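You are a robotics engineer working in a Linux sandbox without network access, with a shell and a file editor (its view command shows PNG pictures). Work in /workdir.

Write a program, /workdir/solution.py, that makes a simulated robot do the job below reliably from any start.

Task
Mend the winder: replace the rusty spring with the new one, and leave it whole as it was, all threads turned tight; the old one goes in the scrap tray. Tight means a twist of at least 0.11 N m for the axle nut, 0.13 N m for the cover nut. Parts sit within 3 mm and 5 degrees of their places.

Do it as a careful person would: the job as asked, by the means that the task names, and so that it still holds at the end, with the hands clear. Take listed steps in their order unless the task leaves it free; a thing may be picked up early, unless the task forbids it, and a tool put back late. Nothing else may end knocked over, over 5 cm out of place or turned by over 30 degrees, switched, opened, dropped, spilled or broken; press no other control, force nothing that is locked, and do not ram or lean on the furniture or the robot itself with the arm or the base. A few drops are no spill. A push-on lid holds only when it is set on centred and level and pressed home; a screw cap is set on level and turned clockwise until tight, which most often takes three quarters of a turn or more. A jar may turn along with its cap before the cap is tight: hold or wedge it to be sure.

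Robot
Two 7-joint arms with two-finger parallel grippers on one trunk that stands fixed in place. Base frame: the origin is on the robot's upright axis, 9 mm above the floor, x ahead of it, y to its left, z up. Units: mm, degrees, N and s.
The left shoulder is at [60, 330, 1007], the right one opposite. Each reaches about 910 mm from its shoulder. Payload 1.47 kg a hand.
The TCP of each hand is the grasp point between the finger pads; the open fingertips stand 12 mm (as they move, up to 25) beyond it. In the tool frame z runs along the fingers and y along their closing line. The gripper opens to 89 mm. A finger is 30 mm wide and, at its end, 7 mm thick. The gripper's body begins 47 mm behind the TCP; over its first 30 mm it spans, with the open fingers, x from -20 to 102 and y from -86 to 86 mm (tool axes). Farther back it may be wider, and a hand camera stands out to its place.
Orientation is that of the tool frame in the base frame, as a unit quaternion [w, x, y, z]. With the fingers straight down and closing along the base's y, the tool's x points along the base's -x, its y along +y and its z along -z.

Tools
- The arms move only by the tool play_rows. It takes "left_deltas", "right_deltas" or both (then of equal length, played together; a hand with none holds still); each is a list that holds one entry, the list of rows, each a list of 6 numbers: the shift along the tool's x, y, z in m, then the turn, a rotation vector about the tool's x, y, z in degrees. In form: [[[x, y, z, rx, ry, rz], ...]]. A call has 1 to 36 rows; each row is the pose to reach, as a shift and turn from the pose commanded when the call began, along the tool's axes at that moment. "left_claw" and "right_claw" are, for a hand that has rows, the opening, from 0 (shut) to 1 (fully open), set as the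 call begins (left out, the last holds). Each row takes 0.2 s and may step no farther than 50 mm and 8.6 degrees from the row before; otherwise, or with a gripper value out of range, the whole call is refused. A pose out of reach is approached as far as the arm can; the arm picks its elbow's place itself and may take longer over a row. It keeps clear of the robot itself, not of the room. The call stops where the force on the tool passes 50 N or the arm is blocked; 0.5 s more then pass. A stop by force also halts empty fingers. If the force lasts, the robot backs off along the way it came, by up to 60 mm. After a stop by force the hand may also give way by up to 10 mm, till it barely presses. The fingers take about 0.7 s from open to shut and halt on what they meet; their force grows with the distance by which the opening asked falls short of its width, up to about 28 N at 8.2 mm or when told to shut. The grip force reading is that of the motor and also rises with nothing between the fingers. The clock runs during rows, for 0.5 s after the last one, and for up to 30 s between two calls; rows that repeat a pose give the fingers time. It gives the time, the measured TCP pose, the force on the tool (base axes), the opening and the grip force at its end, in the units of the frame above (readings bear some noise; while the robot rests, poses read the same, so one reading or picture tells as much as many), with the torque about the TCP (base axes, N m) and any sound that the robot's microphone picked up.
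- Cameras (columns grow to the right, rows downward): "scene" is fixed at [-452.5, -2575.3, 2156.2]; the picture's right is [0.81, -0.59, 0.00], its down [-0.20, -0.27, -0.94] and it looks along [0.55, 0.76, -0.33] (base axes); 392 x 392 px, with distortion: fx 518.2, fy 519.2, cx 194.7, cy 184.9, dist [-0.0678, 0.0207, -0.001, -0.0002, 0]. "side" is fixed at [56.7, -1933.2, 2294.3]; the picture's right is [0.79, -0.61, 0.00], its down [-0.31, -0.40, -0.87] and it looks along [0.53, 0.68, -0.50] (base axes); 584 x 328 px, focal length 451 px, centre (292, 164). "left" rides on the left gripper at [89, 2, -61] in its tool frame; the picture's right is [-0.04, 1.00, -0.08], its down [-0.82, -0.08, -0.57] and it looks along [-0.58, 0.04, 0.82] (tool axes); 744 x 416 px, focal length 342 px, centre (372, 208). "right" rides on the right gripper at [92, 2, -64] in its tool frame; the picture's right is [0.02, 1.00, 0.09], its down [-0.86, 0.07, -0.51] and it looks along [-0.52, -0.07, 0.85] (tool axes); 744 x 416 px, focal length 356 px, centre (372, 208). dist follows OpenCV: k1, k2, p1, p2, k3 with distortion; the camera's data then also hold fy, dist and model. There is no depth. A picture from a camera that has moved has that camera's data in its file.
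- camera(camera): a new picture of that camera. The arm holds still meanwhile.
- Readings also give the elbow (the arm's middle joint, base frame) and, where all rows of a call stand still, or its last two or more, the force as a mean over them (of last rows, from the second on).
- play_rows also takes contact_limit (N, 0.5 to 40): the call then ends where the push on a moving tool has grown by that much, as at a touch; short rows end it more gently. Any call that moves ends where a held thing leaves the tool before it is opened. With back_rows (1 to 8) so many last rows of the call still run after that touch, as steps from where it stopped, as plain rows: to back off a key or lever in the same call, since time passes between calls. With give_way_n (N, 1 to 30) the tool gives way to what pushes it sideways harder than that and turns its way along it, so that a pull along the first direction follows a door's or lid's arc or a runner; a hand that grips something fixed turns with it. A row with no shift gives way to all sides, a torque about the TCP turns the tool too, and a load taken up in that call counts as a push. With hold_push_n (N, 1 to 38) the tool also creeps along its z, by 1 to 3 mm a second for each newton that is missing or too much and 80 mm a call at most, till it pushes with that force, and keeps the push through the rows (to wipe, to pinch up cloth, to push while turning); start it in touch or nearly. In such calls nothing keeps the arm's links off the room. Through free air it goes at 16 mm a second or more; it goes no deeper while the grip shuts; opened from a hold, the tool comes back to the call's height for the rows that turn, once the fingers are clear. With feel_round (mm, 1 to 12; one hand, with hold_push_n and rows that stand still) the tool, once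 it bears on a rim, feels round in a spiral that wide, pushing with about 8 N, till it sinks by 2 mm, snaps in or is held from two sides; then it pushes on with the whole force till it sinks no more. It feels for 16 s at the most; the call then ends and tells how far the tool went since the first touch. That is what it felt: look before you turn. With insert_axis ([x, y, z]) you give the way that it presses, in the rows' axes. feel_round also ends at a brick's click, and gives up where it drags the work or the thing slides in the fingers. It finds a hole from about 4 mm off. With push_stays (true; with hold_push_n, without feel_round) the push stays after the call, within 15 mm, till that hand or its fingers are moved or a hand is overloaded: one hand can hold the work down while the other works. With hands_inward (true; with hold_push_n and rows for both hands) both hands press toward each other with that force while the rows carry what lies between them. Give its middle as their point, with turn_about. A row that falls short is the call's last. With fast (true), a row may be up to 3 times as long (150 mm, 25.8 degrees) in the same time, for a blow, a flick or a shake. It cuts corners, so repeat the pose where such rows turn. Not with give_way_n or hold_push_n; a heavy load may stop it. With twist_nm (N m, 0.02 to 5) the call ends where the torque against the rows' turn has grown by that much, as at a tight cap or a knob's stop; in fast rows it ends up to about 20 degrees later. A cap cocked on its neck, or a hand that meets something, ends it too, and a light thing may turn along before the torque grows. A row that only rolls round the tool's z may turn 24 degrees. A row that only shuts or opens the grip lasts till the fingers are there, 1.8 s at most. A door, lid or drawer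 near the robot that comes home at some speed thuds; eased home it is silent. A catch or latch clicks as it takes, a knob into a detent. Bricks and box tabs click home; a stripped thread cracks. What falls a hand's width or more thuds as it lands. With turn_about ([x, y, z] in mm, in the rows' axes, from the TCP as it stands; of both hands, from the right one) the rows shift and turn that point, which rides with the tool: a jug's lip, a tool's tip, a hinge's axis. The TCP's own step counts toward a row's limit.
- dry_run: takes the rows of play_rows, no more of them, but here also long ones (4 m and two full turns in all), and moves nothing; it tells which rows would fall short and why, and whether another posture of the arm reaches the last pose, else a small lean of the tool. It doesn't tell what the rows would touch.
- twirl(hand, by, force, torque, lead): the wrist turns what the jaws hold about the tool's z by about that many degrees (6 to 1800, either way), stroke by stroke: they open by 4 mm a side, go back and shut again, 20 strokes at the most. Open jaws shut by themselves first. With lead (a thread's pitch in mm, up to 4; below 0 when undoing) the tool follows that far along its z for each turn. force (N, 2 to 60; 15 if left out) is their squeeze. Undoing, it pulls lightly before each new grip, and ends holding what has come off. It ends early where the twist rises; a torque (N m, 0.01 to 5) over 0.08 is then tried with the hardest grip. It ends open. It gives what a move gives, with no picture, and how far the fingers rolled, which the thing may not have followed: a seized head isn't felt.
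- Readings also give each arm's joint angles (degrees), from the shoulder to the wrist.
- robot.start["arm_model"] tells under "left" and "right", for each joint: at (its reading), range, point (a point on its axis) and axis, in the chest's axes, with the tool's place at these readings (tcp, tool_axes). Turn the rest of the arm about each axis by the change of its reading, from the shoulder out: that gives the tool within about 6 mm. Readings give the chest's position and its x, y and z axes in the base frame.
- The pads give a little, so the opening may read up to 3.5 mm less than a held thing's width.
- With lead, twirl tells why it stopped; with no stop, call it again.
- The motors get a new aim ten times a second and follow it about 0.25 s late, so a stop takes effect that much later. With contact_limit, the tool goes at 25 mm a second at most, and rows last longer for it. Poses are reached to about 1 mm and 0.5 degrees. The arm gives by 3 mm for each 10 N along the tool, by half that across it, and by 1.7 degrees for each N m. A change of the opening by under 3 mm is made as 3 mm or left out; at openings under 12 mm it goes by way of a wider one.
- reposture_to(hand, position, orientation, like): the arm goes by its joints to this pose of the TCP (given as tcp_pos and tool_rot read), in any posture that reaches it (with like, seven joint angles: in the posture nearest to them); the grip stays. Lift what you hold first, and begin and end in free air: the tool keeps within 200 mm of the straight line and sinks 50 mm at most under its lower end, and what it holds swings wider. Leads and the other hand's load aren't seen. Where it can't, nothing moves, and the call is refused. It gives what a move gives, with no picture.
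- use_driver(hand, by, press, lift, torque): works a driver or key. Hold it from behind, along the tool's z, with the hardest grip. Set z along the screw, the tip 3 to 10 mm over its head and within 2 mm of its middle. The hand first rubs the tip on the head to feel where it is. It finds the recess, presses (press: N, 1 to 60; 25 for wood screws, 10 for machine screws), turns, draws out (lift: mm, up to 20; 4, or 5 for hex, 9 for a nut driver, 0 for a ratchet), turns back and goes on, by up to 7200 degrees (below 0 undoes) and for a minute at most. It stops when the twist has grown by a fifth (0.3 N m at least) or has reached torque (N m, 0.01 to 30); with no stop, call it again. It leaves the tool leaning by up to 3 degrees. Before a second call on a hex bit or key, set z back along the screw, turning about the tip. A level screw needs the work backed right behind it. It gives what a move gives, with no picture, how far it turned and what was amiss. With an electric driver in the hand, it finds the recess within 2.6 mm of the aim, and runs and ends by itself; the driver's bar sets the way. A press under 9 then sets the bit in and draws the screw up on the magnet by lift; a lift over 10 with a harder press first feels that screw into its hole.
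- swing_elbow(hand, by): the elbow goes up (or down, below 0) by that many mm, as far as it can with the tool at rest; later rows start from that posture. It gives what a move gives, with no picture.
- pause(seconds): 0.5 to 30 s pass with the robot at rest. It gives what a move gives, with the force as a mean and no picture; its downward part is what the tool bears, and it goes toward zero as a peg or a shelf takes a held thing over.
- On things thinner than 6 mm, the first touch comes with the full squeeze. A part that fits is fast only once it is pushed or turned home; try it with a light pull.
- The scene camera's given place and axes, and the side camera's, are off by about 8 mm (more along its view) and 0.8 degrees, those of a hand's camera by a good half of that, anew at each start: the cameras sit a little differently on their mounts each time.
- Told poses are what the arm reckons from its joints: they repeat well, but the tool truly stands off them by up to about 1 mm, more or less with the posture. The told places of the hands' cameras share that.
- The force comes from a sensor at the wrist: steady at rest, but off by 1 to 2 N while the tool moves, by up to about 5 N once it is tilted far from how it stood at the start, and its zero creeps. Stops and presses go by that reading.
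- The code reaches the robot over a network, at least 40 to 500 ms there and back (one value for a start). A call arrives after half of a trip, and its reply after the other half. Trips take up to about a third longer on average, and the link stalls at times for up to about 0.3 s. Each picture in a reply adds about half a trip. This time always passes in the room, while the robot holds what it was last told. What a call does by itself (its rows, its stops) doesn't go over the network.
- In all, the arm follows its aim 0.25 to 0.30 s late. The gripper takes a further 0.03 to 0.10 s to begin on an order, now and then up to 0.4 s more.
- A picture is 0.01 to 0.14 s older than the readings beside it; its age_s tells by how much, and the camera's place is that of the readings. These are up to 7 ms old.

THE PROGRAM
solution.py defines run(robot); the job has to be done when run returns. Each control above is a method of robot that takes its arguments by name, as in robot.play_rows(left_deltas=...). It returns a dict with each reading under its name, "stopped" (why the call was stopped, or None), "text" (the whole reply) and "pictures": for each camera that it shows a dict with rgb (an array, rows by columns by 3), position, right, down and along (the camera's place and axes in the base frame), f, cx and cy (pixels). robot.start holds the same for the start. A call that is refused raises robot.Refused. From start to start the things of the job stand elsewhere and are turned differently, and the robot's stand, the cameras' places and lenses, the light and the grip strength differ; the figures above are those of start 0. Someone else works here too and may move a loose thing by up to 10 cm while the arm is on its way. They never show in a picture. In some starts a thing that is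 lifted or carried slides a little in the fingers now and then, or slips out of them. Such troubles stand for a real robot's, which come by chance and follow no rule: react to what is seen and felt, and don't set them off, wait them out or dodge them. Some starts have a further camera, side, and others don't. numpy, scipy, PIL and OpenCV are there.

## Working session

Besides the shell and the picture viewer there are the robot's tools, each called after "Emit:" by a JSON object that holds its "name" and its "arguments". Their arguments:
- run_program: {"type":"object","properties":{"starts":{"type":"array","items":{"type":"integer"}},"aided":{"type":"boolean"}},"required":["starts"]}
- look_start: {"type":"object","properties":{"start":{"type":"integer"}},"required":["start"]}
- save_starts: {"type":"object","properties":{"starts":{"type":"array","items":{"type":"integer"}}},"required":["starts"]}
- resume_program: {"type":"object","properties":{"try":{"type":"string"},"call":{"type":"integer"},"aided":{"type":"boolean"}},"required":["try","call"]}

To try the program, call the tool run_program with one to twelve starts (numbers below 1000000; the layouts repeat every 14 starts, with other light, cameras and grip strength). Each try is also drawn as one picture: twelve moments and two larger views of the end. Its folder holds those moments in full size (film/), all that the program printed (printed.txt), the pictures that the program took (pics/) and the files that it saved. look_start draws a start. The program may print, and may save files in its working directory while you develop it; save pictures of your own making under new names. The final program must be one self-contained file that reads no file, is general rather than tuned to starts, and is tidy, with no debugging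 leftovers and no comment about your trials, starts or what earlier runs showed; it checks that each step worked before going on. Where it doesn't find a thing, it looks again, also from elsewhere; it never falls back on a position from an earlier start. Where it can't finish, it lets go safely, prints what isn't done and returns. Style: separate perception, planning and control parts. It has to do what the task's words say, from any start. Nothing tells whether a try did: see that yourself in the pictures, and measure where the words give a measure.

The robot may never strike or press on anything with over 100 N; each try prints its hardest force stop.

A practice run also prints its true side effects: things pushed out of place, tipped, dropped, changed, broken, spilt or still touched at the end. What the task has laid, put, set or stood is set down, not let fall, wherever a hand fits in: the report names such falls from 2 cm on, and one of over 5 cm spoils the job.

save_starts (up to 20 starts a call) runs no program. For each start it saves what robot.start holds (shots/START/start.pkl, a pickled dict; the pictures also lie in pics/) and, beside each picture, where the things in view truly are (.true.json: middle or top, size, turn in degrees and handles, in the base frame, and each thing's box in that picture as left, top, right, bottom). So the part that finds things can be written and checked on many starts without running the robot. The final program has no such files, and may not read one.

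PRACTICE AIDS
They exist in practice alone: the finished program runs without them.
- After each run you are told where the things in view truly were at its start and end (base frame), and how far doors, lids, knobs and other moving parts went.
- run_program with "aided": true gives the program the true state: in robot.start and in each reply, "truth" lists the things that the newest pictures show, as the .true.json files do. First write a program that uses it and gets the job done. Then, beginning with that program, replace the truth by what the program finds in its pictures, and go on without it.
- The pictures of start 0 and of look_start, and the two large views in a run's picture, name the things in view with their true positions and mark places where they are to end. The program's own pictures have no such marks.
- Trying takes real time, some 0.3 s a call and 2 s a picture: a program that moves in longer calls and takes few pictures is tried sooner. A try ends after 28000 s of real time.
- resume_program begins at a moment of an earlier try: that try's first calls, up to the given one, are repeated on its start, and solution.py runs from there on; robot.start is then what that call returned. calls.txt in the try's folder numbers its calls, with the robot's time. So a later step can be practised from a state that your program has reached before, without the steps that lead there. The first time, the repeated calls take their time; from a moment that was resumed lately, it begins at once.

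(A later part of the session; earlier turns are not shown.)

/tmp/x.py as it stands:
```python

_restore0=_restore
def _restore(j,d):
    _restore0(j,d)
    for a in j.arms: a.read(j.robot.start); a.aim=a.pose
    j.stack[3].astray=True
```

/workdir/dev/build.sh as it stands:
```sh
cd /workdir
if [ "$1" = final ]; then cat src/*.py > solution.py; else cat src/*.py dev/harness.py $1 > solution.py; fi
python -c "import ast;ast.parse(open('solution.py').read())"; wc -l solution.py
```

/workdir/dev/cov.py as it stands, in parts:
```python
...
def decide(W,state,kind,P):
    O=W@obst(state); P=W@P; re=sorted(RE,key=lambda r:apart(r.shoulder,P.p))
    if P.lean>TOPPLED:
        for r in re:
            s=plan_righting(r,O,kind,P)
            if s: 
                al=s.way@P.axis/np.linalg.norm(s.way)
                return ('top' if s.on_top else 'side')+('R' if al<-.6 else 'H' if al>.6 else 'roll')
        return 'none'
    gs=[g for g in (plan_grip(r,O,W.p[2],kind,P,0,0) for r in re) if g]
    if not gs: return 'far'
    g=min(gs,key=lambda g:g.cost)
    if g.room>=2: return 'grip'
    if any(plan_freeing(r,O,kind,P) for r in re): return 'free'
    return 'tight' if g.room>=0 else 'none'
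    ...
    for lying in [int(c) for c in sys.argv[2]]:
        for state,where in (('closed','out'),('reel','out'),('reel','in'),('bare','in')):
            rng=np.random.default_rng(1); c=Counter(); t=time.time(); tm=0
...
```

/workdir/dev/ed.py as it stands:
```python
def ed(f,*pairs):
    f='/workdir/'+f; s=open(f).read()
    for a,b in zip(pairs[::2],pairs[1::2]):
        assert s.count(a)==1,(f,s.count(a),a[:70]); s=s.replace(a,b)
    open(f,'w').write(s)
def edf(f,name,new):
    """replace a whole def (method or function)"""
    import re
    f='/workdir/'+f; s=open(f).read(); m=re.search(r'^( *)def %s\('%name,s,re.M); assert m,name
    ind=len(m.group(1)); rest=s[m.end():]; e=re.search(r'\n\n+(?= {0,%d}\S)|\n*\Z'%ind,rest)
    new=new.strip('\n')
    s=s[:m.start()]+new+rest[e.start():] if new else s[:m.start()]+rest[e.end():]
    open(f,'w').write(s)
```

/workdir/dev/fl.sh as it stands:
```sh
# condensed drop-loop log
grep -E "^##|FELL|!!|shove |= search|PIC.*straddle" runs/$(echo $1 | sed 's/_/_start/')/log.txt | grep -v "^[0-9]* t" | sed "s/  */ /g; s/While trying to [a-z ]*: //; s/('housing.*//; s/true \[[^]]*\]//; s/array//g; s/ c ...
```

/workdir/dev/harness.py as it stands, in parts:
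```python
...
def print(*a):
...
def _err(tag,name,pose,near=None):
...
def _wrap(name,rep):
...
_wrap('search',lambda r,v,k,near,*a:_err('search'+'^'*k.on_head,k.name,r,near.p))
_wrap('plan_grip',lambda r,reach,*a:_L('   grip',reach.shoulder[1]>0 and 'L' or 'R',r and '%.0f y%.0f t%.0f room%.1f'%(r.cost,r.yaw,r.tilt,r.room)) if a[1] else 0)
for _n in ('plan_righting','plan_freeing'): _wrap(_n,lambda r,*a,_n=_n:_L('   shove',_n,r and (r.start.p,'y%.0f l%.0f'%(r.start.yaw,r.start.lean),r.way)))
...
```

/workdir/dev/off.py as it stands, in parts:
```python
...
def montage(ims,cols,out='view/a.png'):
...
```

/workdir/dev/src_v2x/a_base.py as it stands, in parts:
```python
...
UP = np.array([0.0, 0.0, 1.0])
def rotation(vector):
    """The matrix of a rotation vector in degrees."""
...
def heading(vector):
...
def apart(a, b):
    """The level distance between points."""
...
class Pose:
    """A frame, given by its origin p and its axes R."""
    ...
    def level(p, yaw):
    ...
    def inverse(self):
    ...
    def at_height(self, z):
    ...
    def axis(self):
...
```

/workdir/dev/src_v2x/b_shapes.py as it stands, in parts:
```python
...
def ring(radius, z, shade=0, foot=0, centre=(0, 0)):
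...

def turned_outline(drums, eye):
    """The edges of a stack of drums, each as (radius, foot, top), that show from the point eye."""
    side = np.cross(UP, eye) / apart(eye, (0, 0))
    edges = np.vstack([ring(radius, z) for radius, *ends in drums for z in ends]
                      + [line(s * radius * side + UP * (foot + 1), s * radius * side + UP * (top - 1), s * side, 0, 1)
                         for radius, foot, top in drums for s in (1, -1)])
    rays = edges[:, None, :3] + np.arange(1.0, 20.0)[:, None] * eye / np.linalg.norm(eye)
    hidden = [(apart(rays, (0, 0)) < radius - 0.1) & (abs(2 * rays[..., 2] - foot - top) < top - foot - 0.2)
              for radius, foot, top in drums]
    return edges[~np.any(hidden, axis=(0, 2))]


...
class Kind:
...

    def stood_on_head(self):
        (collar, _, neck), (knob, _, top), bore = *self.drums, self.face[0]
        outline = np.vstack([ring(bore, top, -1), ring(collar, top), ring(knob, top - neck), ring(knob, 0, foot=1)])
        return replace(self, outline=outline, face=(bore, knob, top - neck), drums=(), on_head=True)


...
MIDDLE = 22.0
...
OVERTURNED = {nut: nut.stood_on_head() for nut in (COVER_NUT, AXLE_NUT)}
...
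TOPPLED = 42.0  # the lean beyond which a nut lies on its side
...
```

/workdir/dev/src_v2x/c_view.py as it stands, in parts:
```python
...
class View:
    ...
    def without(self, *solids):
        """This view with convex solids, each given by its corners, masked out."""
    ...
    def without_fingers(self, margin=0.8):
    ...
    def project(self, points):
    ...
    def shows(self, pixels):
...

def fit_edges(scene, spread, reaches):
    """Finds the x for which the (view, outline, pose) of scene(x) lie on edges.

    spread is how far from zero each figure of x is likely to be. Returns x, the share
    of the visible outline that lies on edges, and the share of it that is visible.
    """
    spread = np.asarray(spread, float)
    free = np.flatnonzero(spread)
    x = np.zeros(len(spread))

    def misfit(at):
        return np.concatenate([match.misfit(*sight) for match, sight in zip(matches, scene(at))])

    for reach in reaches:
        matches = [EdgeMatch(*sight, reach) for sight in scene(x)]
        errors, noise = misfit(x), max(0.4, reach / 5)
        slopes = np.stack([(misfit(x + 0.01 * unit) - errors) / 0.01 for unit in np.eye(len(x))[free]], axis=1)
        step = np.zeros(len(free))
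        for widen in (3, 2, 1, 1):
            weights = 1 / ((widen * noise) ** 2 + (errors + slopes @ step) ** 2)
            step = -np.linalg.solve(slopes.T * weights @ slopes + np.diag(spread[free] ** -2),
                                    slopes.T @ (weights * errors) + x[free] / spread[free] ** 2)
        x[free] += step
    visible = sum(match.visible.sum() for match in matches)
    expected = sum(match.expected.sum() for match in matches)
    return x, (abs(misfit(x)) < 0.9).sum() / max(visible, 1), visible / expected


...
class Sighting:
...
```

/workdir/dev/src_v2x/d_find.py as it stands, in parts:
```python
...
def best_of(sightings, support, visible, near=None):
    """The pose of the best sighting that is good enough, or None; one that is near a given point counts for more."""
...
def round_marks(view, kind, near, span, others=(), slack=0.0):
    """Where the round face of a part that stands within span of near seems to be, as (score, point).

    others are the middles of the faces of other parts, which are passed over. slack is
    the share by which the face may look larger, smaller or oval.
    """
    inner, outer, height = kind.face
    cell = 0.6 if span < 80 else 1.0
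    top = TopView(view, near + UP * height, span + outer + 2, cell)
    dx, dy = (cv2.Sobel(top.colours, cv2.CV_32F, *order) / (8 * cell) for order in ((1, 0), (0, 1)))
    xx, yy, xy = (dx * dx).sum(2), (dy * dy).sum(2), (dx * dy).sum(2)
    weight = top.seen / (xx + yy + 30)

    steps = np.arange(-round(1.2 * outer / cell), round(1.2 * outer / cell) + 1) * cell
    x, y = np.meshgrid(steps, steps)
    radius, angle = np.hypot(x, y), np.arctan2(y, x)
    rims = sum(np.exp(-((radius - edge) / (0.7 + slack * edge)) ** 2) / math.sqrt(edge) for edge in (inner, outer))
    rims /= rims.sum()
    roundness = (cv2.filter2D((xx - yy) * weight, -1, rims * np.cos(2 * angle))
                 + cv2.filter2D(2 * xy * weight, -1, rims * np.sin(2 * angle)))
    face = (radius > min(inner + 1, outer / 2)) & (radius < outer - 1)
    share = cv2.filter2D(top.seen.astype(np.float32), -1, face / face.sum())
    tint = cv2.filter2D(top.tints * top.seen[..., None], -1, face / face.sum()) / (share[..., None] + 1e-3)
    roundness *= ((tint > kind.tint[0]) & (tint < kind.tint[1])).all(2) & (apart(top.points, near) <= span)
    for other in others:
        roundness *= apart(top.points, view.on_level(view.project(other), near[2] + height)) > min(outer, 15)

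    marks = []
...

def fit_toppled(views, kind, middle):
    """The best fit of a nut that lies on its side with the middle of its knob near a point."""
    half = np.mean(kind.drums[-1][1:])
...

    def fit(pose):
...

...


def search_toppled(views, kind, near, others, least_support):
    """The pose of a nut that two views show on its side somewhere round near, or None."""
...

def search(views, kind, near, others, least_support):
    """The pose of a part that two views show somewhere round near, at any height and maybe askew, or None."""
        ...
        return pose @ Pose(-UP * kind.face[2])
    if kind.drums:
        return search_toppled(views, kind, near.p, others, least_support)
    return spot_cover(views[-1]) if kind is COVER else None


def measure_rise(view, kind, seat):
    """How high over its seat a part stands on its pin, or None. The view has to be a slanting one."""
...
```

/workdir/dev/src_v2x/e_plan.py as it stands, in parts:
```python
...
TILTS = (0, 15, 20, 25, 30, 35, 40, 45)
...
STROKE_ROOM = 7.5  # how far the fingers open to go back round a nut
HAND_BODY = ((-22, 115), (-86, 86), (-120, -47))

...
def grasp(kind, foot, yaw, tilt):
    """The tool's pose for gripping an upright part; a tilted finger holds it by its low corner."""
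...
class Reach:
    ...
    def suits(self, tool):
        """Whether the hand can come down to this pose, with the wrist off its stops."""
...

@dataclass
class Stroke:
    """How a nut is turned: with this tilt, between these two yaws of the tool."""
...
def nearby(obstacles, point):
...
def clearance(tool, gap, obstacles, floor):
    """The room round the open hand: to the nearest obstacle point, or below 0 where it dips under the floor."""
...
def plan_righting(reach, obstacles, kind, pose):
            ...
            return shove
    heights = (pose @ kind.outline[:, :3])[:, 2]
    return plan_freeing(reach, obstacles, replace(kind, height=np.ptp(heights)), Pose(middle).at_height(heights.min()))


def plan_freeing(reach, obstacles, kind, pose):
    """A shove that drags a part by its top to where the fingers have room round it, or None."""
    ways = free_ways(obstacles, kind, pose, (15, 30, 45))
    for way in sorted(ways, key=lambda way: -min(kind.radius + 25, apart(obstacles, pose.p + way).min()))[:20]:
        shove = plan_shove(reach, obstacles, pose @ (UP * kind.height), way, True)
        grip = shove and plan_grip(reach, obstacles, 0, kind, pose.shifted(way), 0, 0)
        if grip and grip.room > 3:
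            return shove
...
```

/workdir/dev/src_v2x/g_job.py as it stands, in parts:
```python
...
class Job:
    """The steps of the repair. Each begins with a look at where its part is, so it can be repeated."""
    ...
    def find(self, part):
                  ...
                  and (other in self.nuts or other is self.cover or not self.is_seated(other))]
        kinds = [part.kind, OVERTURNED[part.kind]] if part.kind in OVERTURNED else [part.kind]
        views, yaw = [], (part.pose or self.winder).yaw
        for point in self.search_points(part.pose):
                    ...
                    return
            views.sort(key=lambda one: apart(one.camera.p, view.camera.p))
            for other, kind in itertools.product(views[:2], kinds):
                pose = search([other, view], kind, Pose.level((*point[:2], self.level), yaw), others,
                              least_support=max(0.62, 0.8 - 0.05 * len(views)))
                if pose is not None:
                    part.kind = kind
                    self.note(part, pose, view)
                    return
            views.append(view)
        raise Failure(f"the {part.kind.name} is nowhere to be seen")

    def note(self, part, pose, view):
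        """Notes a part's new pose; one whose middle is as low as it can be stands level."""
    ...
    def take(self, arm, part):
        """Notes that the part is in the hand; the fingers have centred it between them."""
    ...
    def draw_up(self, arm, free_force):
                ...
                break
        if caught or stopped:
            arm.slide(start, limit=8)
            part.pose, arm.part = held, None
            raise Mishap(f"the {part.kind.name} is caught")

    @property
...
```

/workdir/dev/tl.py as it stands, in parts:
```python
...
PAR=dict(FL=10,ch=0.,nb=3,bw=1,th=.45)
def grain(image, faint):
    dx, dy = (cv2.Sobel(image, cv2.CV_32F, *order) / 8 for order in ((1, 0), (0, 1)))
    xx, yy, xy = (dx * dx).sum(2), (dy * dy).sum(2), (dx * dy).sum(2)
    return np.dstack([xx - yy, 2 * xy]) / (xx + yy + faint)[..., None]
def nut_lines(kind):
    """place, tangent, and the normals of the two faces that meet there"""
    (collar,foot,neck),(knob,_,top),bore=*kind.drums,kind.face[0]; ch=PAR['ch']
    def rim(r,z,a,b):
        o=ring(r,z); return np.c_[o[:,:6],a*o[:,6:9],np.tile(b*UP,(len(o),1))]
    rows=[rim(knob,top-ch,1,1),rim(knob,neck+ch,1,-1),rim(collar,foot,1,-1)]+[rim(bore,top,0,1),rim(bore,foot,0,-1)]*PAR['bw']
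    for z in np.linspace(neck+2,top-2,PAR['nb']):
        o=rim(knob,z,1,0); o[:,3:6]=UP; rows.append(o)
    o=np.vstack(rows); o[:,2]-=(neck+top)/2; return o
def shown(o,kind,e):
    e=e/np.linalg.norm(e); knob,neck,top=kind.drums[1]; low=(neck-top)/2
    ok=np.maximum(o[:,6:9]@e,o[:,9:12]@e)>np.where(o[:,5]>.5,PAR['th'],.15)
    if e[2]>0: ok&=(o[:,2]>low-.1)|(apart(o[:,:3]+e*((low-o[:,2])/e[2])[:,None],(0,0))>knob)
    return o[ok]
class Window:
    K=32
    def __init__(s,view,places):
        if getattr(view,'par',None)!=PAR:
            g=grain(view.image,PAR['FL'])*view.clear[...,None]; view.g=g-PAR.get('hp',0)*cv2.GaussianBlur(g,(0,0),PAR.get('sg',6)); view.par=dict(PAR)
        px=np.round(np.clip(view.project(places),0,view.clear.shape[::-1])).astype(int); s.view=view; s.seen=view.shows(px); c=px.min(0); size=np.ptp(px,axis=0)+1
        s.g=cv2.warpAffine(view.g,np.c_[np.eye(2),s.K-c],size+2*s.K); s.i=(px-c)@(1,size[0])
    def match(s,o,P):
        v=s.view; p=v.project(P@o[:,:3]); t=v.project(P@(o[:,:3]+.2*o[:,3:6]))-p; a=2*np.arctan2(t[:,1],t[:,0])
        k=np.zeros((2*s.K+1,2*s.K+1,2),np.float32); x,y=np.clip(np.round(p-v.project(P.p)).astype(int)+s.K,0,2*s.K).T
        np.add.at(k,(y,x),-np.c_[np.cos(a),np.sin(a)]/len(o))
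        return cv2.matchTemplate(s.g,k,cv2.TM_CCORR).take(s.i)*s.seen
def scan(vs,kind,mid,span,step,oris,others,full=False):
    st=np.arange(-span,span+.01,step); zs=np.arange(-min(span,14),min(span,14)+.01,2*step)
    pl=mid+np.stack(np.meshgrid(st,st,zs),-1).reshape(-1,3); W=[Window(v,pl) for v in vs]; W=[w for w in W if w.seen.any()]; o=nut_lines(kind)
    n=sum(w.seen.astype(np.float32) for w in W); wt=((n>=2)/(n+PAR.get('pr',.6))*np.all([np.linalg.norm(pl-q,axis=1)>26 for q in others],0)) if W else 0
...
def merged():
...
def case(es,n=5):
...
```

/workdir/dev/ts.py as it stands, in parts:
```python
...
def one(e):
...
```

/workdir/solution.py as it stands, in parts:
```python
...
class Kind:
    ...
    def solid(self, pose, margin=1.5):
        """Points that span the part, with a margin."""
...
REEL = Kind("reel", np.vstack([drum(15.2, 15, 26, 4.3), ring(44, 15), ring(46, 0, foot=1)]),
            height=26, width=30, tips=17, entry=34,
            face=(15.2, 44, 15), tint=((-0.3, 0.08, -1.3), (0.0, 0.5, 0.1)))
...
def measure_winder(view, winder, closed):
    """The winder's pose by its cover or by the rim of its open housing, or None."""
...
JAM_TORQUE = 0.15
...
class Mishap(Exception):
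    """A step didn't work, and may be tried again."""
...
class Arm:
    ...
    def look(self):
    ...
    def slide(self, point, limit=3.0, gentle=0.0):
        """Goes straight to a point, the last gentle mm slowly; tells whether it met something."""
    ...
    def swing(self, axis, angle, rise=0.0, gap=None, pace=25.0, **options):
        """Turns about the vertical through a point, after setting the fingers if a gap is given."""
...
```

```bash
cd /workdir && python - <<'EOF'
import sys; sys.path.insert(0,'dev')
from ed import *
edf('src/b_shapes.py','turned_outline','')
ed('src/b_shapes.py','''    def stood_on_head(self):''','''    def knurled_outline(self, eye):
        """The rims and grooves of a nut, about its middle, that show from the point eye."""
        (collar, foot, neck), (knob, _, top) = np.subtract(self.drums, (0, self.height / 2, self.height / 2))
        sight, bore = eye / np.linalg.norm(eye), self.face[0]
        head, shoulder, base = ring(knob, top - 0.4), ring(knob, neck + 0.4), ring(collar, foot)
        whole, halved = [], [head, shoulder, base]
        if sight[2] < -0.15:
            whole, halved = [shoulder, base, ring(bore, foot)], [head]
        elif sight[2] > 0.15:
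            past_knob = apart(base[:, :3] + sight * (neck - foot) / sight[2], (0, 0)) > knob
            whole, halved = [head, ring(bore, top)], [shoulder, base[past_knob]]
        grooves = np.vstack([ring(knob, z) for z in np.linspace(neck + 2, top - 2, 3)])
        grooves[:, 3:6] = UP
        return np.vstack([*whole, *[rim[rim[:, 6:9] @ sight > 0.15] for rim in halved],
                          grooves[grooves[:, 6:9] @ sight > 0.65]])

    def stood_on_head(self):''')
ed('src/c_view.py','''def fit_edges(scene''','''def grain(image, faint):
    """Which way a picture's edges and stripes run, as the cosine and sine of twice the angle across them.

    Both fade where the square of the contrast is below faint.
    """
    dx, dy = (cv2.Sobel(image, cv2.CV_32F, *order) / 8 for order in ((1, 0), (0, 1)))
    xx, yy, xy = (dx * dx).sum(2), (dy * dy).sum(2), (dx * dy).sum(2)
    return np.dstack([xx - yy, 2 * xy]) / (xx + yy + faint)[..., None]


class GrainMatch:
    """The grain of a view round many places, at any of which a small thing may be."""
    REACH = 32

    def __init__(self, view, places):
        pixels = np.round(np.clip(view.project(places), 0, np.array(view.clear.shape[::-1]) - 1)).astype(int)
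        corner, size = pixels.min(0), np.ptp(pixels, axis=0) + 1
        patch = grain(cv2.getRectSubPix(view.image, size + 2 * self.REACH, corner + (size - 1) / 2), 10)
        self.patch = patch - cv2.GaussianBlur(patch, (0, 0), 6)  # takes out wide patterns
        self.view, self.seen, self.index = view, view.shows(pixels), (pixels - corner) @ (1, size[0])

    def scores(self, outline, pose):
        """How well the grain runs along an outline, were the origin of its pose at each of the places."""
        pixels = self.view.project(pose @ outline[:, :3])
        along = self.view.project(pose @ (outline[:, :3] + 0.2 * outline[:, 3:6])) - pixels
        angles = 2 * np.arctan2(along[:, 0], -along[:, 1])
        x, y = np.clip(np.round(pixels - self.view.project(pose.p)).astype(int) + self.REACH, 0, 2 * self.REACH).T
        pattern = np.zeros((2 * self.REACH + 1, 2 * self.REACH + 1, 2), np.float32)
        np.add.at(pattern, (y, x), np.c_[np.cos(angles), np.sin(angles)] / len(outline))
        return cv2.matchTemplate(self.patch, pattern, cv2.TM_CCORR).take(self.index) * self.seen


def fit_edges(scene''')
ed('src/d_find.py','''    dx, dy = (cv2.Sobel(top.colours, cv2.CV_32F, *order) / (8 * cell) for order in ((1, 0), (0, 1)))
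    xx, yy, xy = (dx * dx).sum(2), (dy * dy).sum(2), (dx * dy).sum(2)
    weight = top.seen / (xx + yy + 30)
''','''    cos, sin = np.moveaxis(grain(top.colours, 30 * cell ** 2), -1, 0) * top.seen
''','''    roundness = (cv2.filter2D((xx - yy) * weight, -1, rims * np.cos(2 * angle))
                 + cv2.filter2D(2 * xy * weight, -1, rims * np.sin(2 * angle)))
''','''    roundness = cv2.filter2D(cos, -1, rims * np.cos(2 * angle)) + cv2.filter2D(sin, -1, rims * np.sin(2 * angle))
''','''    if kind.drums:
        return search_toppled(views, kind, near.p, others, least_support)
''','')
edf('src/d_find.py','specks','')
edf('src/d_find.py','fit_toppled','''
def scan_toppled(views, kind, middle, span, step, bearings, leans, others):
    """The best match of a nut that lies with its middle within span of a point and its axis one of these ways."""
    steps = np.arange(-span, span + step / 2, step)
    places = middle + np.stack(np.meshgrid(steps, steps, steps[abs(steps) <= 16][::2]), axis=-1).reshape(-1, 3)
    matches = [GrainMatch(view, places) for view in views]
    count = np.sum([match.seen for match in matches], axis=0, dtype=np.float32)
    weights = (count >= 3) / (count + 0.6) * np.all([np.linalg.norm(places - at, axis=1) > 26 for at in others], axis=0)
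    best = Sighting(Pose(middle), 0.0, 0.0)
    for bearing, lean in itertools.product(bearings if weights.any() else (), leans):
        pose = Pose(middle, rotation(UP * bearing) @ rotation((0, lean, 0)))
        scores = weights * sum(match.scores(kind.knurled_outline(pose.inverse() @ match.view.camera.p), pose)
                               for match in matches)
        if scores.max() > best.support:
            best = Sighting(Pose(places[scores.argmax()], pose.R), scores.max(), 1.0)
    return best
''')
edf('src/d_find.py','search_toppled','''
def search_toppled(views, kind, near, others):
    """The pose of a nut that three or more views show on its side somewhere round near, or None.

    A bright nut mirrors what is round it, so its grooves tell more than its outline.
    """
    views = [view.without_fingers() for view in views]
    rough = max((scan_toppled(views, kind, near + shift, 30, 1, range(0, 360, 20), (60, 90, 120), others)
                 for shift in itertools.product((-60, 0, 60), (-60, 0, 60), (8, 39))), key=lambda one: one.support)
    bearings = [heading(rough.pose.axis) + flip + turn for flip in (0, 180) for turn in range(-12, 13, 6)]
    pose = best_of([scan_toppled(views, kind, rough.pose.p, 6, 0.5, bearings, range(54, 127, 12), others)], 0.27, 0)
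    return pose and pose @ Pose(-UP * kind.height / 2)
''')
ed('src/g_job.py','''            views.sort(key=lambda one: apart(one.camera.p, view.camera.p))
            for other, kind in itertools.product(views[:2], kinds):
                pose = search([other, view], kind, Pose.level((*point[:2], self.level), yaw), others,
                              least_support=max(0.62, 0.8 - 0.05 * len(views)))
                if pose is not None:
                    part.kind = kind
                    self.note(part, pose, view)
                    return
            views.append(view)
''','''            views = sorted([*views, view], key=lambda one: apart(one.camera.p, view.camera.p))
            for kind, pose in search_all_ways(views, part.kind, Pose.level((*point[:2], self.level), yaw), others):
                if pose is not None:
                    part.kind = kind
                    self.note(part, pose, view)
                    return
''','''        kinds = [part.kind, OVERTURNED[part.kind]] if part.kind in OVERTURNED else [part.kind]
''','')
ed('src/d_find.py','''def measure_rise(''','''def search_all_ways(views, kind, near, others):
    """Looks for a part either way up and on its side, in the first view and those that follow it.

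    Yields, look by look, the part's kind as it would lie and its pose or None.
    """
    kinds = [kind, OVERTURNED[kind]] if kind in OVERTURNED else [kind]
    for other, each in itertools.product(views[1:3], kinds):
        yield each, search([other, views[0]], each, near, others, max(0.62, 0.85 - 0.05 * len(views)))
    for each in kinds:
        if each.drums and len(views) >= 3:
            yield each, search_toppled(views[:4], each, near.p, others)


def measure_rise(''')
ed('dev/harness.py',"_wrap('plan_grip'","_wrap('search_toppled',lambda r,v,k,near,*a:_err('search_',k.name,r and r@Pose(UP*k.height/2)@Pose(-r.R[2]*k.height/2),near))\n_wrap('plan_grip'")
EOF
sh dev/build.sh final; python dev/lint.py
cat > /tmp/t2.py <<'EOF'
import sys; sys.path.insert(0,'/workdir/dev')
import ts
from tl import case,merged,np,Pool,UP,time
def job(es):
    s=case(es)
    if not s or len(s[0])<3: return None
    vs,kind,c,W,others=s; out=[]; t=time.time()
    for sub in ([vs[:3]]+[vs[:4]]*(len(vs)>3)+[vs[1:5]]*(len(vs)>4)):
        p=ts.search_toppled(sub,kind,np.r_[c[:2]+(25,-10),W.p[2]],others)
        out.append('-' if p is None else 'd%.1f b%.0f l%.0f'%(np.linalg.norm(p@(UP*kind.height/2)-c),ts.heading(p.axis),np.degrees(np.arccos(p.axis[2]))))
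    return '%s %s %s %.0fs'%(vs[0].name[1:].replace('_start','_'),kind.name[:1],' | '.join(out),time.time()-t)
with Pool(2) as p:
    for r in p.imap(job,sorted(merged(),key=lambda es:es[0]['name'])):
        if r: print(r,flush=True)
EOF
OMP_NUM_THREADS=1 timeout 570 python /tmp/t2.py
```

```text
1921 solution.py
long 994
21_6/v037 a d2.6 b34 l90 | d1.7 b34 l90 | d2.5 b34 l90 27s
22_21/v066 a d3.5 b180 l78 | d3.1 b0 l90 20s
23_0/v111 a d2.8 b166 l78 | d5.2 b166 l78 | d6.0 b166 l78 39s
23_11/v079 a d2.0 b-174 l54 | d2.0 b-174 l54 | d2.0 b-174 l54 41s
23_11/v109 a d120.1 b-140 l54 | d120.8 b-128 l54 | d121.9 b-128 l54 37s
23_4/v061 a d2.0 b100 l90 | d2.0 b100 l90 | - 38s
27_0/v048 a d1.5 b-134 l90 | d0.7 b-134 l90 28s
27_0/v057 a d0.7 b-134 l90 | d1.6 b-134 l90 | d0.7 b-134 l90 51s
27_0/v068 a d1.2 b-128 l90 9s
27_2/v091 a - | d1.7 b-94 l54 | d1.3 b-94 l54 38s
27_4/v090 a d1.1 b88 l66 | d0.0 b88 l66 | d0.0 b88 l66 37s
27_7/v115 a d1.1 b-174 l90 | d5.6 b6 l102 27s
27_7/v119 a d1.9 b86 l90 | d1.0 b86 l90 | d3.5 b-94 l90 44s
46_4009/v001 a d5.9 b106 l90 | d0.6 b106 l90 | d0.6 b106 l90 37s
22_4/v054 c d1.2 b0 l90 8s
23_0/v012 c d3.1 b94 l90 11s
23_0/v035 c - | - | - 43s
23_1/v038 c d3.5 b-34 l90 16s
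23_4/v019 c d0.7 b-14 l90 | d2.3 b-14 l90 | d2.3 b-14 l90 44s
23_7/v036 c d1.8 b86 l90 | d1.8 b86 l90 30s
27_0/v016 c d0.7 b0 l90 11s
27_4/v044 c d1.1 b-126 l90 13s
27_7/v038 c d0.8 b-160 l90 12s
27_7/v041 c d0.6 b-160 l90 12s
27_7/v044 c d1.5 b-166 l90 | d0.4 b-166 l90 | d3.4 b-166 l90 41s
```

```bash
cd /workdir && python - <<'EOF'
import sys; sys.path.insert(0,'dev')
from ed import *
ed('src/c_view.py','''round many places, at''','''round a grid of places, at''','''        pixels = np.round(np.clip(view.project(places), 0, np.array(view.clear.shape[::-1]) - 1)).astype(int)
        corner, size = pixels.min(0), np.ptp(pixels, axis=0) + 1
''','''        pixels = np.clip(view.project(places), 0, np.array(view.clear.shape[::-1]) - 2)
        corner, size = np.floor(pixels.min((0, 1))), np.ptp(pixels, axis=(0, 1)).astype(int) + 3
''','''self.view, self.seen, self.index = view, view.shows(pixels), (pixels - corner) @ (1, size[0])''',
'''self.view, self.seen, self.pixels = view, view.shows(pixels), (pixels - corner).astype(np.float32)''',
'''        return cv2.matchTemplate(self.patch, pattern, cv2.TM_CCORR).take(self.index) * self.seen''',
'''        scores = cv2.matchTemplate(self.patch, pattern, cv2.TM_CCORR)
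        return cv2.remap(scores, self.pixels, None, cv2.INTER_LINEAR) * self.seen''')
ed('src/d_find.py','step, bearings, leans, others):','step, bearings, leans):',
'''    places = middle + np.stack(np.meshgrid(steps, steps, steps[abs(steps) <= 16][::2]), axis=-1).reshape(-1, 3)
''','''    places = middle + np.vstack(np.stack(np.meshgrid(steps, steps, steps[abs(steps) <= 16][::2]), axis=-1))
''','''    weights = (count >= 3) / (count + 0.6) * np.all([np.linalg.norm(places - at, axis=1) > 26 for at in others], axis=0)
''','''    weights = (count >= 3) / (count + 0.6)
''','places[scores.argmax()]','places.reshape(-1, 3)[scores.argmax()]',
'''    views = [view.without_fingers() for view in views]
    rough =''','''    block = np.vstack([ring(13, 2), ring(13, -10)])[:, :3]
    views = [view.without_fingers().without(*[other + block for other in others]) for view in views]
    rough =''','(60, 90, 120), others)','(60, 90, 120))','range(54, 127, 12), others)','range(54, 127, 12))')
EOF
sh dev/build.sh final; python dev/lint.py; OMP_NUM_THREADS=1 timeout 570 python /tmp/t2.py
```

```text
1923 solution.py
long 996
21_6/v037 a d1.7 b34 l90 | d1.7 b34 l90 | d1.7 b34 l90 35s
22_21/v066 a d2.7 b180 l78 | d1.2 b0 l90 39s
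23_0/v111 a d1.4 b-14 l90 | d1.9 b-14 l90 | d3.4 b166 l78 41s
23_11/v079 a d1.6 b-168 l54 | d1.8 b-174 l54 | d1.6 b-168 l54 46s
23_11/v109 a d120.9 b-140 l54 | d120.8 b-128 l54 | d120.8 b-128 l54 51s
23_4/v061 a d1.4 b100 l90 | d1.4 b100 l90 | - 43s
27_0/v048 a d0.5 b-134 l90 | d0.7 b-134 l90 31s
27_0/v057 a d1.6 b-134 l90 | d1.6 b-134 l90 | d0.7 b-134 l90 58s
27_0/v068 a d0.8 b-134 l90 17s
27_2/v091 a - | d1.3 b-108 l54 | d1.3 b-100 l54 52s
27_4/v090 a d2.1 b88 l66 | d0.0 b92 l66 | d0.0 b88 l66 49s
27_7/v115 a d0.7 b-174 l90 | d3.7 b6 l90 39s
27_7/v119 a d1.9 b86 l90 | d1.9 b86 l90 | d1.9 b86 l90 54s
46_4009/v001 a d1.7 b106 l90 | d1.7 b106 l90 | d1.7 b106 l90 50s
22_4/v054 c d0.7 b0 l90 8s
23_0/v012 c d1.5 b94 l90 14s
23_0/v035 c - | - | - 55s
23_1/v038 c d2.5 b-34 l90 13s
23_4/v019 c d0.3 b-14 l90 | d1.4 b-14 l90 | d0.7 b-14 l90 46s
23_7/v036 c d2.7 b86 l90 | d2.8 b86 l90 30s
27_0/v016 c d2.5 b0 l90 13s
27_4/v044 c d0.5 b-126 l90 11s
27_7/v038 c d0.4 b-160 l90 14s
27_7/v041 c d0.6 b-160 l90 11s
27_7/v044 c d1.5 b-166 l90 | d2.4 b-166 l90 | d2.4 b-166 l90 44s
```

```bash
cd /workdir && sed -n 996p solution.py; cat > /tmp/t3.py <<'EOF'
import sys; sys.path.insert(0,'/workdir/dev')
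import ts
from tl import case,merged,np,Pool,UP,time,cv2,montage
ims=[]
for es in merged():
    if (es[0]['run'][14:],es[0]['views'][0]) not in (('023_start11','v109'),('022_start21','v066'),('027_start7','v115')): continue
    vs,kind,c,W,others=case(es); p=ts.search_toppled(vs[:4],kind,np.r_[c[:2]+(25,-10),W.p[2]],others); m=p@ts.Pose(UP*kind.height/2)
    print(W.inverse()@m.p,[W.inverse()@o for o in others])
    for v in vs[:4]:
        x,y=v.project(m.p); im=cv2.resize(cv2.getRectSubPix(v.rgb[...,::-1].copy(),(60,60),(float(x),float(y))),(240,240),interpolation=cv2.INTER_CUBIC)
        o=kind.knurled_outline(m.inverse()@v.camera.p)
        for q in v.project(m@o[o[:,5]<.5,:3]): im[int(np.clip((q[1]-y+30)*4,0,239)),int(np.clip((q[0]-x+30)*4,0,239))]=(0,255,0)
        ims.append(im)
montage(ims,4)
EOF
python /tmp/t3.py
```

```text
    for tilt, ahead, aside, turn in itertools.product(TILTS[::2], (0, 11, -11, 14, -14), (0, 5, -5), range(90, 450, 15)):
[-250.86 -150.67   11.  ] [array([175.52,  -0.87,  13.05]), array([-64.29, -45.21,  13.05]), array([132.07, -79.34,  13.05])]
[-96.26  49.57  19.  ] [array([152.29, -34.24,  12.09]), array([-50.28, -72.72,  12.09]), array([187.18, -91.58,  12.09])]
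[ -0.59 -30.15  43.  ] [array([175.11,  -1.49,  13.07]), array([ 39.55, -64.7 ,  16.07]), array([ 199.4 , -142.42,   13.07])]
```

View /workdir/view/a.png

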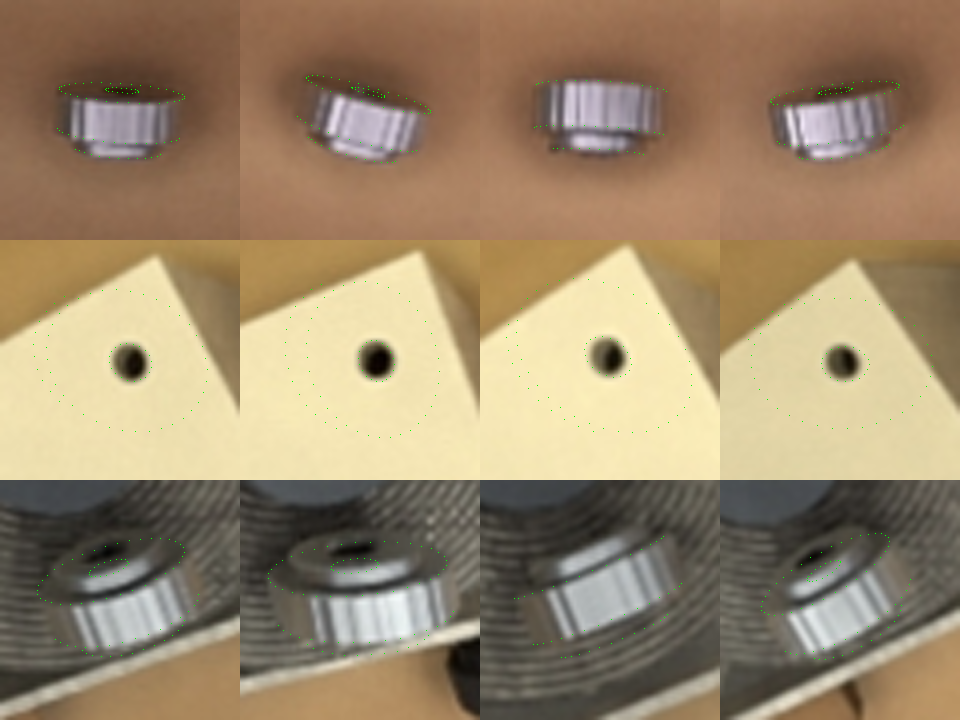

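```bash
cd /workdir && python - <<'EOF'
import sys; sys.path.insert(0,'dev')
from ed import *
ed('src/b_shapes.py','ring(bore, foot)], [head]','ring(bore, foot)[::3]], [head]','[head, ring(bore, top)], [sh','[head, ring(bore, top)[::3]], [sh')
ed('src/e_plan.py','''    for tilt, ahead, aside, turn in itertools.product(TILTS[::2], (0, 11, -11, 14, -14), (0, 5, -5), range(90, 450, 15)):
''','''    stances = itertools.product(TILTS[::2], (0, 11, -11, 14, -14), (0, 5, -5), range(90, 450, 15))
    for tilt, ahead, aside, turn in stances:
''')
EOF
sed -i "s/    vs,kind,c,W,others=s; out=\[\]/    vs,kind,c,W,others=s; S=[]; b0=ts.__dict__.setdefault('b0',ts.best_of); ts.best_of=lambda s,*a:(S.append(s[0].support),b0(s,*a))[1]; out=[]/; s/^        out.append('-' if p is None/        out.append('%.2f '%S[-1]); out[-1]+=('-' if p is None/" /tmp/t2.py; sh dev/build.sh final; python dev/lint.py; OMP_NUM_THREADS=1 timeout 570 python /tmp/t2.py
```

```text
1924 solution.py
21_6/v037 a 0.37 d1.7 b34 l90 | 0.38 d1.7 b34 l90 | 0.41 d1.7 b34 l90 35s
22_21/v066 a 0.37 d2.9 b0 l90 | 0.40 d1.2 b0 l90 25s
23_0/v111 a 0.31 d1.8 b-14 l90 | 0.33 d1.9 b-14 l90 | 0.35 d3.4 b166 l78 46s
23_11/v079 a 0.29 d1.6 b-168 l54 | 0.29 d1.8 b-174 l54 | 0.30 d2.4 b-174 l54 47s
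23_11/v109 a 0.40 d2.4 b166 l90 | 0.40 d2.5 b166 l90 | 0.40 d2.1 b166 l90 47s
23_4/v061 a 0.31 d3.6 b100 l90 | 0.31 d3.6 b100 l90 | 0.21 - 46s
27_0/v048 a 0.35 d0.5 b-134 l90 | 0.33 d0.7 b-134 l90 28s
27_0/v057 a 0.40 d1.5 b-134 l90 | 0.39 d1.6 b-134 l90 | 0.39 d0.7 b-134 l90 51s
27_0/v068 a 0.34 d1.2 b-128 l90 10s
27_2/v091 a 0.18 - | 0.20 - | 0.31 d1.3 b-100 l54 43s
27_4/v090 a 0.33 d2.1 b88 l66 | 0.39 d1.0 b88 l66 | 0.41 d0.0 b88 l66 40s
27_7/v115 a 0.36 d1.3 b-174 l90 | 0.35 d3.7 b6 l90 30s
27_7/v119 a 0.43 d1.9 b86 l90 | 0.43 d1.9 b86 l90 | 0.43 d1.9 b86 l90 48s
46_4009/v001 a 0.30 d1.7 b106 l90 | 0.30 d1.7 b106 l90 | 0.30 d1.7 b106 l90 41s
22_4/v054 c 0.38 d0.7 b0 l90 11s
23_0/v012 c 0.31 d1.1 b94 l90 13s
23_0/v035 c 0.19 - | 0.20 - | 0.14 - 46s
23_1/v038 c 0.37 d2.5 b-34 l90 12s
23_4/v019 c 0.39 d0.3 b-14 l90 | 0.40 d1.4 b-14 l90 | 0.38 d0.7 b-14 l90 43s
23_7/v036 c 0.38 d2.7 b86 l90 | 0.39 d2.8 b86 l90 30s
27_0/v016 c 0.33 d2.5 b0 l90 11s
27_4/v044 c 0.34 d2.3 b-126 l90 13s
27_7/v038 c 0.39 d0.4 b-160 l90 12s
27_7/v041 c 0.34 d0.6 b-160 l90 12s
27_7/v044 c 0.33 d2.4 b-166 l90 | 0.35 d2.4 b-166 l90 | 0.35 d2.4 b-166 l90 42s
```

```bash
cd /workdir && python - <<'EOF'
import sys; sys.path.insert(0,'dev')
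from ed import *
ed('src/g_job.py','''        if caught or stopped:
            arm.slide(start, limit=8)
            part.pose, arm.part = held, None
            raise Mishap(f"the {part.kind.name} is caught")
''','''        on_axle = lift > REEL.height
        if caught or stopped or (on_axle and self.lifts_housing(arm)):
            arm.slide(start, limit=8)
            if on_axle:
                arm.swing(held.p, 30, pace=8, twist_nm=JAM_TORQUE)  # loosens what wedges it
            part.pose, arm.part = held, None
            raise Mishap(f"the {part.kind.name} is caught")

    def lifts_housing(self, arm):
        """Whether the housing, which is too light to be felt, has come up with the held part."""
        view = arm.look().without(arm.part.kind.solid(arm.pose @ arm.hold))
        return measure_winder(view, self.winder, False) is None
''')
EOF
cat > dev/r4009.sh <<'EOF'
cd /workdir; python dev/rs.py 039_4009 4 40 /tmp/x.py; cat >> solution.py <<'END'
_steps0=Job.steps
Job.steps=lambda j:_steps0(j)[:5]
END
EOF
sh dev/r4009.sh
```

```text
2043 solution.py
try 039_start4009 call 128
```

Emit:
{"name": "resume_program", "arguments": {"try": "038_start4009", "call": 162, "aided": true}}

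```text
start 4009: the program ran to its end; ended at 661 s after 121 calls; force stops 0; side effects: none; picture: runs/047_start4009/film.png
truly, at the start (base frame, mm): new spring middle [610.0, 52.0, 757.0], turned 119.0 degrees; winder cover middle [730.0, 124.0, 788.0], turned -86.0 degrees; cover nut middle [685.0, 183.0, 796.0], turned -86.0 degrees; cover nut middle [775.0, 65.0, 797.0], turned -151.0 degrees; winder scrap top [750.0, -109.0, 755.0], turned 134.0 degrees; winder work board middle [690.0, 121.0, 748.0], turned -86.0 degrees; winder housing middle [730.0, 124.0, 776.0], turned -86.0 degrees; scrap tray middle [750.0, -109.0, 763.0], turned 134.0 degrees
truly, at the end (base frame, mm): new spring middle [610.0, 52.0, 757.0], turned 119.0 degrees; strap reel middle [600.0, 146.0, 764.0], turned -86.0 degrees; guide roller middle [704.0, 72.0, 767.0], turned -86.0 degrees; guide roller middle [735.0, 74.0, 767.0], turned -113.0 degrees; winder cover middle [731.0, 300.0, 772.0], turned -86.0 degrees; axle nut middle [655.0, 23.0, 756.0], turned 50.0 degrees; cover nut middle [610.0, 335.0, 757.0], turned -19.0 degrees; cover nut middle [585.0, -13.0, 757.0], turned 105.0 degrees; rusty spring middle [728.0, 146.0, 761.0], turned -86.0 degrees; winder scrap top [751.0, -109.0, 755.0], turned 134.0 degrees; winder work board middle [690.0, 121.0, 748.0], turned -86.0 degrees; winder housing middle [730.0, 124.0, 776.0], turned -86.0 degrees; scrap tray middle [751.0, -109.0, 763.0], turned 134.0 degrees
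[t660 c249] The winder is mended and the rusty spring is in the scrap tray.
```

```bash
cd /workdir && sh dev/fl.sh 047_4009 1500; grep -A2 "draw_up" runs/047_start4009/log.txt | sed 's/  */ /g;s/ J \[[^]]*\]//' | cut -c1-150
```

```text
## 4 take off the axle nut call 128 ;(none x6)  = search_ axle nut [706. 88.6 759.1] y106.0 l90.0  y19 tilt 90 ERR [-0. -0.4 -1.4] ; shove plan_freeing None ; shove plan_righting None ; shove plan_freeing None ; shove plan_righting None ;
## 5 take off the reel call 134 ;138 PIC v005 str ;
## 6 take off the axle nut call 148 ;(none x6)  = search_ axle nut [707. 89.3 761.1] y112.0 l90.0  y19 tilt 90 ERR [1. 0.3 0.6] ; shove plan_freeing (([707. , 89.3, 802.8]), 'y-0 l0', ([29. , 7.8, 0. ])) ; shove plan_righting (([707. , 89.3, 802.8]), 'y-0 l0', ([29. , 7.8, 0. ])) ;!! the axle nut lay on its side. ;(none x6)  = search_ axle nut [734. 94.2 759.1] y106.0 l90.0  y18 tilt 90 ERR [0. 0.2 -1.4] ; shove plan_righting (([704. , 94.2, 784.8]), 'y-0 l0', ([42., 0., 0.])) ;!! the axle nut lay on its side. ;(none x21)  = search_ axle nut [766.8 92.7 761.1] y92.0 l90.0  y0 tilt 90 ERR [-0.2 -0.3 0.6] ; shove plan_righting (([780. , 123.1, 800.8]), 'y15 l20', ([-10.9, -40.6, 0. ])) ;!! the axle nut lay on its side. ; = search axle nut [766.3 77.8 752.6] y92.0 l0.0  y21 tilt 0 ERR [0.3 -0.2 -1.9] ; shove plan_freeing None ; shove plan_freeing None ;191 PIC v021 str ;!! a finger met something beside the axle nut. ; = search axle nut [766.7 78.2 754.4] y0.0 l0.0  y21 tilt 0 ERR [0.7 0.2 -0.1] ; shove plan_freeing None ; shove plan_freeing None ;201 PIC v024 str ;!! a finger met something beside the axle nut. ; = search axle nut [766.5 78.3 754.5] y0.0 l0.0  y21 tilt 0 ERR [0.5 0.3 -0. ] ; shove plan_freeing None ; shove plan_freeing None ;211 PIC v027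 str ;!! a finger met something beside the axle nut. ; = search axle nut [766.3 78.4 755.1] y0.0 l0.0  y21 tilt 0 ERR [0.3 0.4 0.6] ; shove plan_freeing None ; shove plan_freeing None ;221 PIC v030 str ;!! the axle nut slipped out
143 t370 L slide<draw_up<pick [728.5 145.1 845.6] y3.6 l0.4 g30.0 F [-0.2 -0.4 -0.8] Tz-0.01 
144 PIC v006 lifts_housing<draw_up<pick ('housing', [730.0, 124.0, 776.0], -86.0, 0)
 = winder winder housing [728.7 145.7 750.4] y-86.1 l0.0 true [728.5 145.9 751. ] y-86 tilt 0 ERR [ 0.3 -0.2 -0.6]
 spot reel [600.1 146. 750.6]
--
229 t612 L slide<draw_up<pick [762.5 79.1 798.6] y-26.1 l15.2 g23.9 F [-0.3 -0.1 -0.5] Tz-0.03 
 spot axle nut [678.1 2. 750.6]
230 t614 L move<go<lay_down [689.8 17. 841.9] y-27.6 l15.4 g7.1 F [-0.1 0.1 -0.3] Tz-0.02 STOP 9 : the held thing left the tool; the commanded pose is
```

```bash
cd /workdir && python - <<'EOF'
import sys; sys.path.insert(0,'dev')
from ed import *
ed('src/e_plan.py','''@dataclass
class Shove:''','''def as_upright(kind, pose):
    """The kind and the pose of a lying nut, taken for a part that stands upright."""
    heights = (pose @ kind.outline[:, :3])[:, 2]
    return replace(kind, height=np.ptp(heights)), Pose(pose @ (UP * kind.height / 2)).at_height(heights.min())


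@dataclass
class Pinch:
    """A grip on a lying nut, which is then carried like an upright part of this kind and pose."""
    tool: Pose
    kind: Kind
    pose: Pose


def plan_pinch(reach, obstacles, kind, pose):
    """The most upright pinch, across the knob or by the ends, that leaves the fingers room. Or None."""
    lying, foot = as_upright(kind, pose)
    across = [(replace(lying, tips=lying.height / 2 - depth), turn) for depth in (6, 3) for turn in (0, 180)]
    by_ends = [(replace(lying, tips=lying.height - depth, width=kind.height), turn)
               for depth in (15, 8) for turn in (90, -90) if pose.lean > 75]
    for tilt, (held, turn), ahead in itertools.product(TILTS, across + by_ends, (0, 5, -5, 10, -10)):
        tool = grasp(held, foot.p, heading(pose.axis) + turn, tilt) @ Pose((0 if tilt else ahead, 0, 0))
        if reach.suits(tool) and clearance(tool, held.width + PINCH_ROOM, nearby(obstacles, foot.p), 0) > 0.5:
            return Pinch(tool, held, foot)
    return None


@dataclass
class Shove:''','''    heights = (pose @ kind.outline[:, :3])[:, 2]
    return plan_freeing(reach, obstacles, replace(kind, height=np.ptp(heights)), Pose(middle).at_height(heights.min()))
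''','''    return plan_freeing(reach, obstacles, *as_upright(kind, pose))
''','''HAND_BODY =''','''PINCH_ROOM = 6.0  # how far they open round one that lies in the housing
HAND_BODY =''')
ed('dev/cov.py','''    if P.lean>TOPPLED:
''','''    if P.lean>TOPPLED:
        x,y,_=W.inverse()@P.p
        if abs(x-MIDDLE)<73 and abs(y)<52:
            p=plan_pinch(re[0],O,kind,P)
            if p: return 'pinch%d'%p.kind.width
''',"(('closed','out'),('reel','out'),('reel','in'),('bare','in')):","(('closed','out'),('reel','out'),('reel','in'),('bare','in'))[2*(len(sys.argv)>3):]:")
EOF
OMP_NUM_THREADS=1 timeout 570 python dev/cov.py 50 10 in
```

```text
1 reel in {'none': 38, 'sideR': 6, 'pinch11': 6} 98s max 8.3
1 bare in {'none': 13, 'sideR': 9, 'pinch11': 13, 'topR': 1, 'pinch23': 6, 'toproll': 5, 'topH': 2, 'sideroll': 1} 90s max 8.0
0 reel in {'none': 50} 38s max 2.8
0 bare in {'none': 10, 'free': 26, 'tight': 10, 'grip': 4} 54s max 3.7
```

View /workdir/view/a.png

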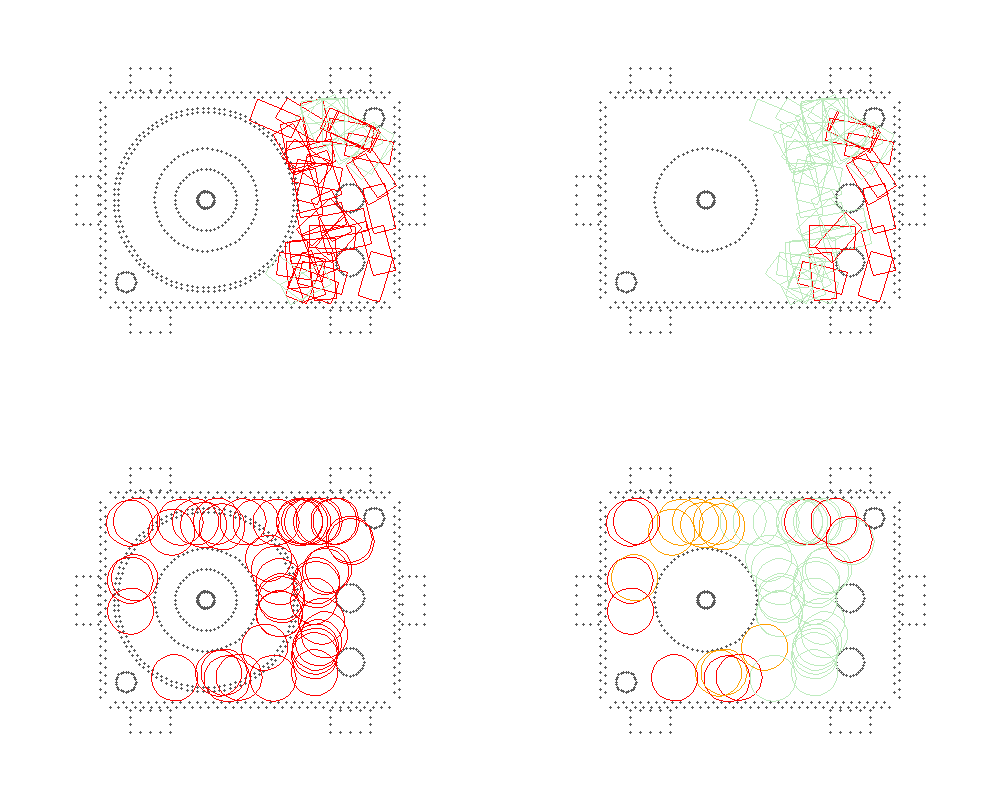

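```bash
cd /workdir && python - <<'EOF'
import sys; sys.path.insert(0,'dev')
from ed import *
ed('src/e_plan.py','for depth in (6, 3) for turn in (0, 180)]','for depth in (6, 3, -2) for turn in (0, 180)]',
'''(0, 5, -5, 10, -10)):
        tool = grasp(held, foot.p, heading(pose.axis) + turn, tilt) @ Pose((0 if tilt else ahead, 0, 0))''','''(0, 6, -6, 12, -12)):
        tool = grasp(held, foot.p, heading(pose.axis) + turn, tilt) @ Pose((0 if tilt else ahead, 0, 0))''',
'(15, 30, 45))','(15, 30, 45, 60))','.min()))[:20]:','.min())):','grip.room > 3:','grip.room > 2:')
EOF
OMP_NUM_THREADS=1 timeout 570 python dev/cov.py 50 10 in
```

```text
1 reel in {'pinch23': 13, 'sideR': 4, 'pinch11': 5, 'none': 28} 75s max 8.3
1 bare in {'pinch23': 25, 'sideR': 5, 'pinch11': 8, 'toproll': 4, 'none': 5, 'topR': 1, 'sideroll': 1, 'topH': 1} 35s max 6.3
0 reel in {'none': 50} 38s max 2.6
0 bare in {'none': 6, 'free': 32, 'tight': 8, 'grip': 4} 35s max 1.7
```

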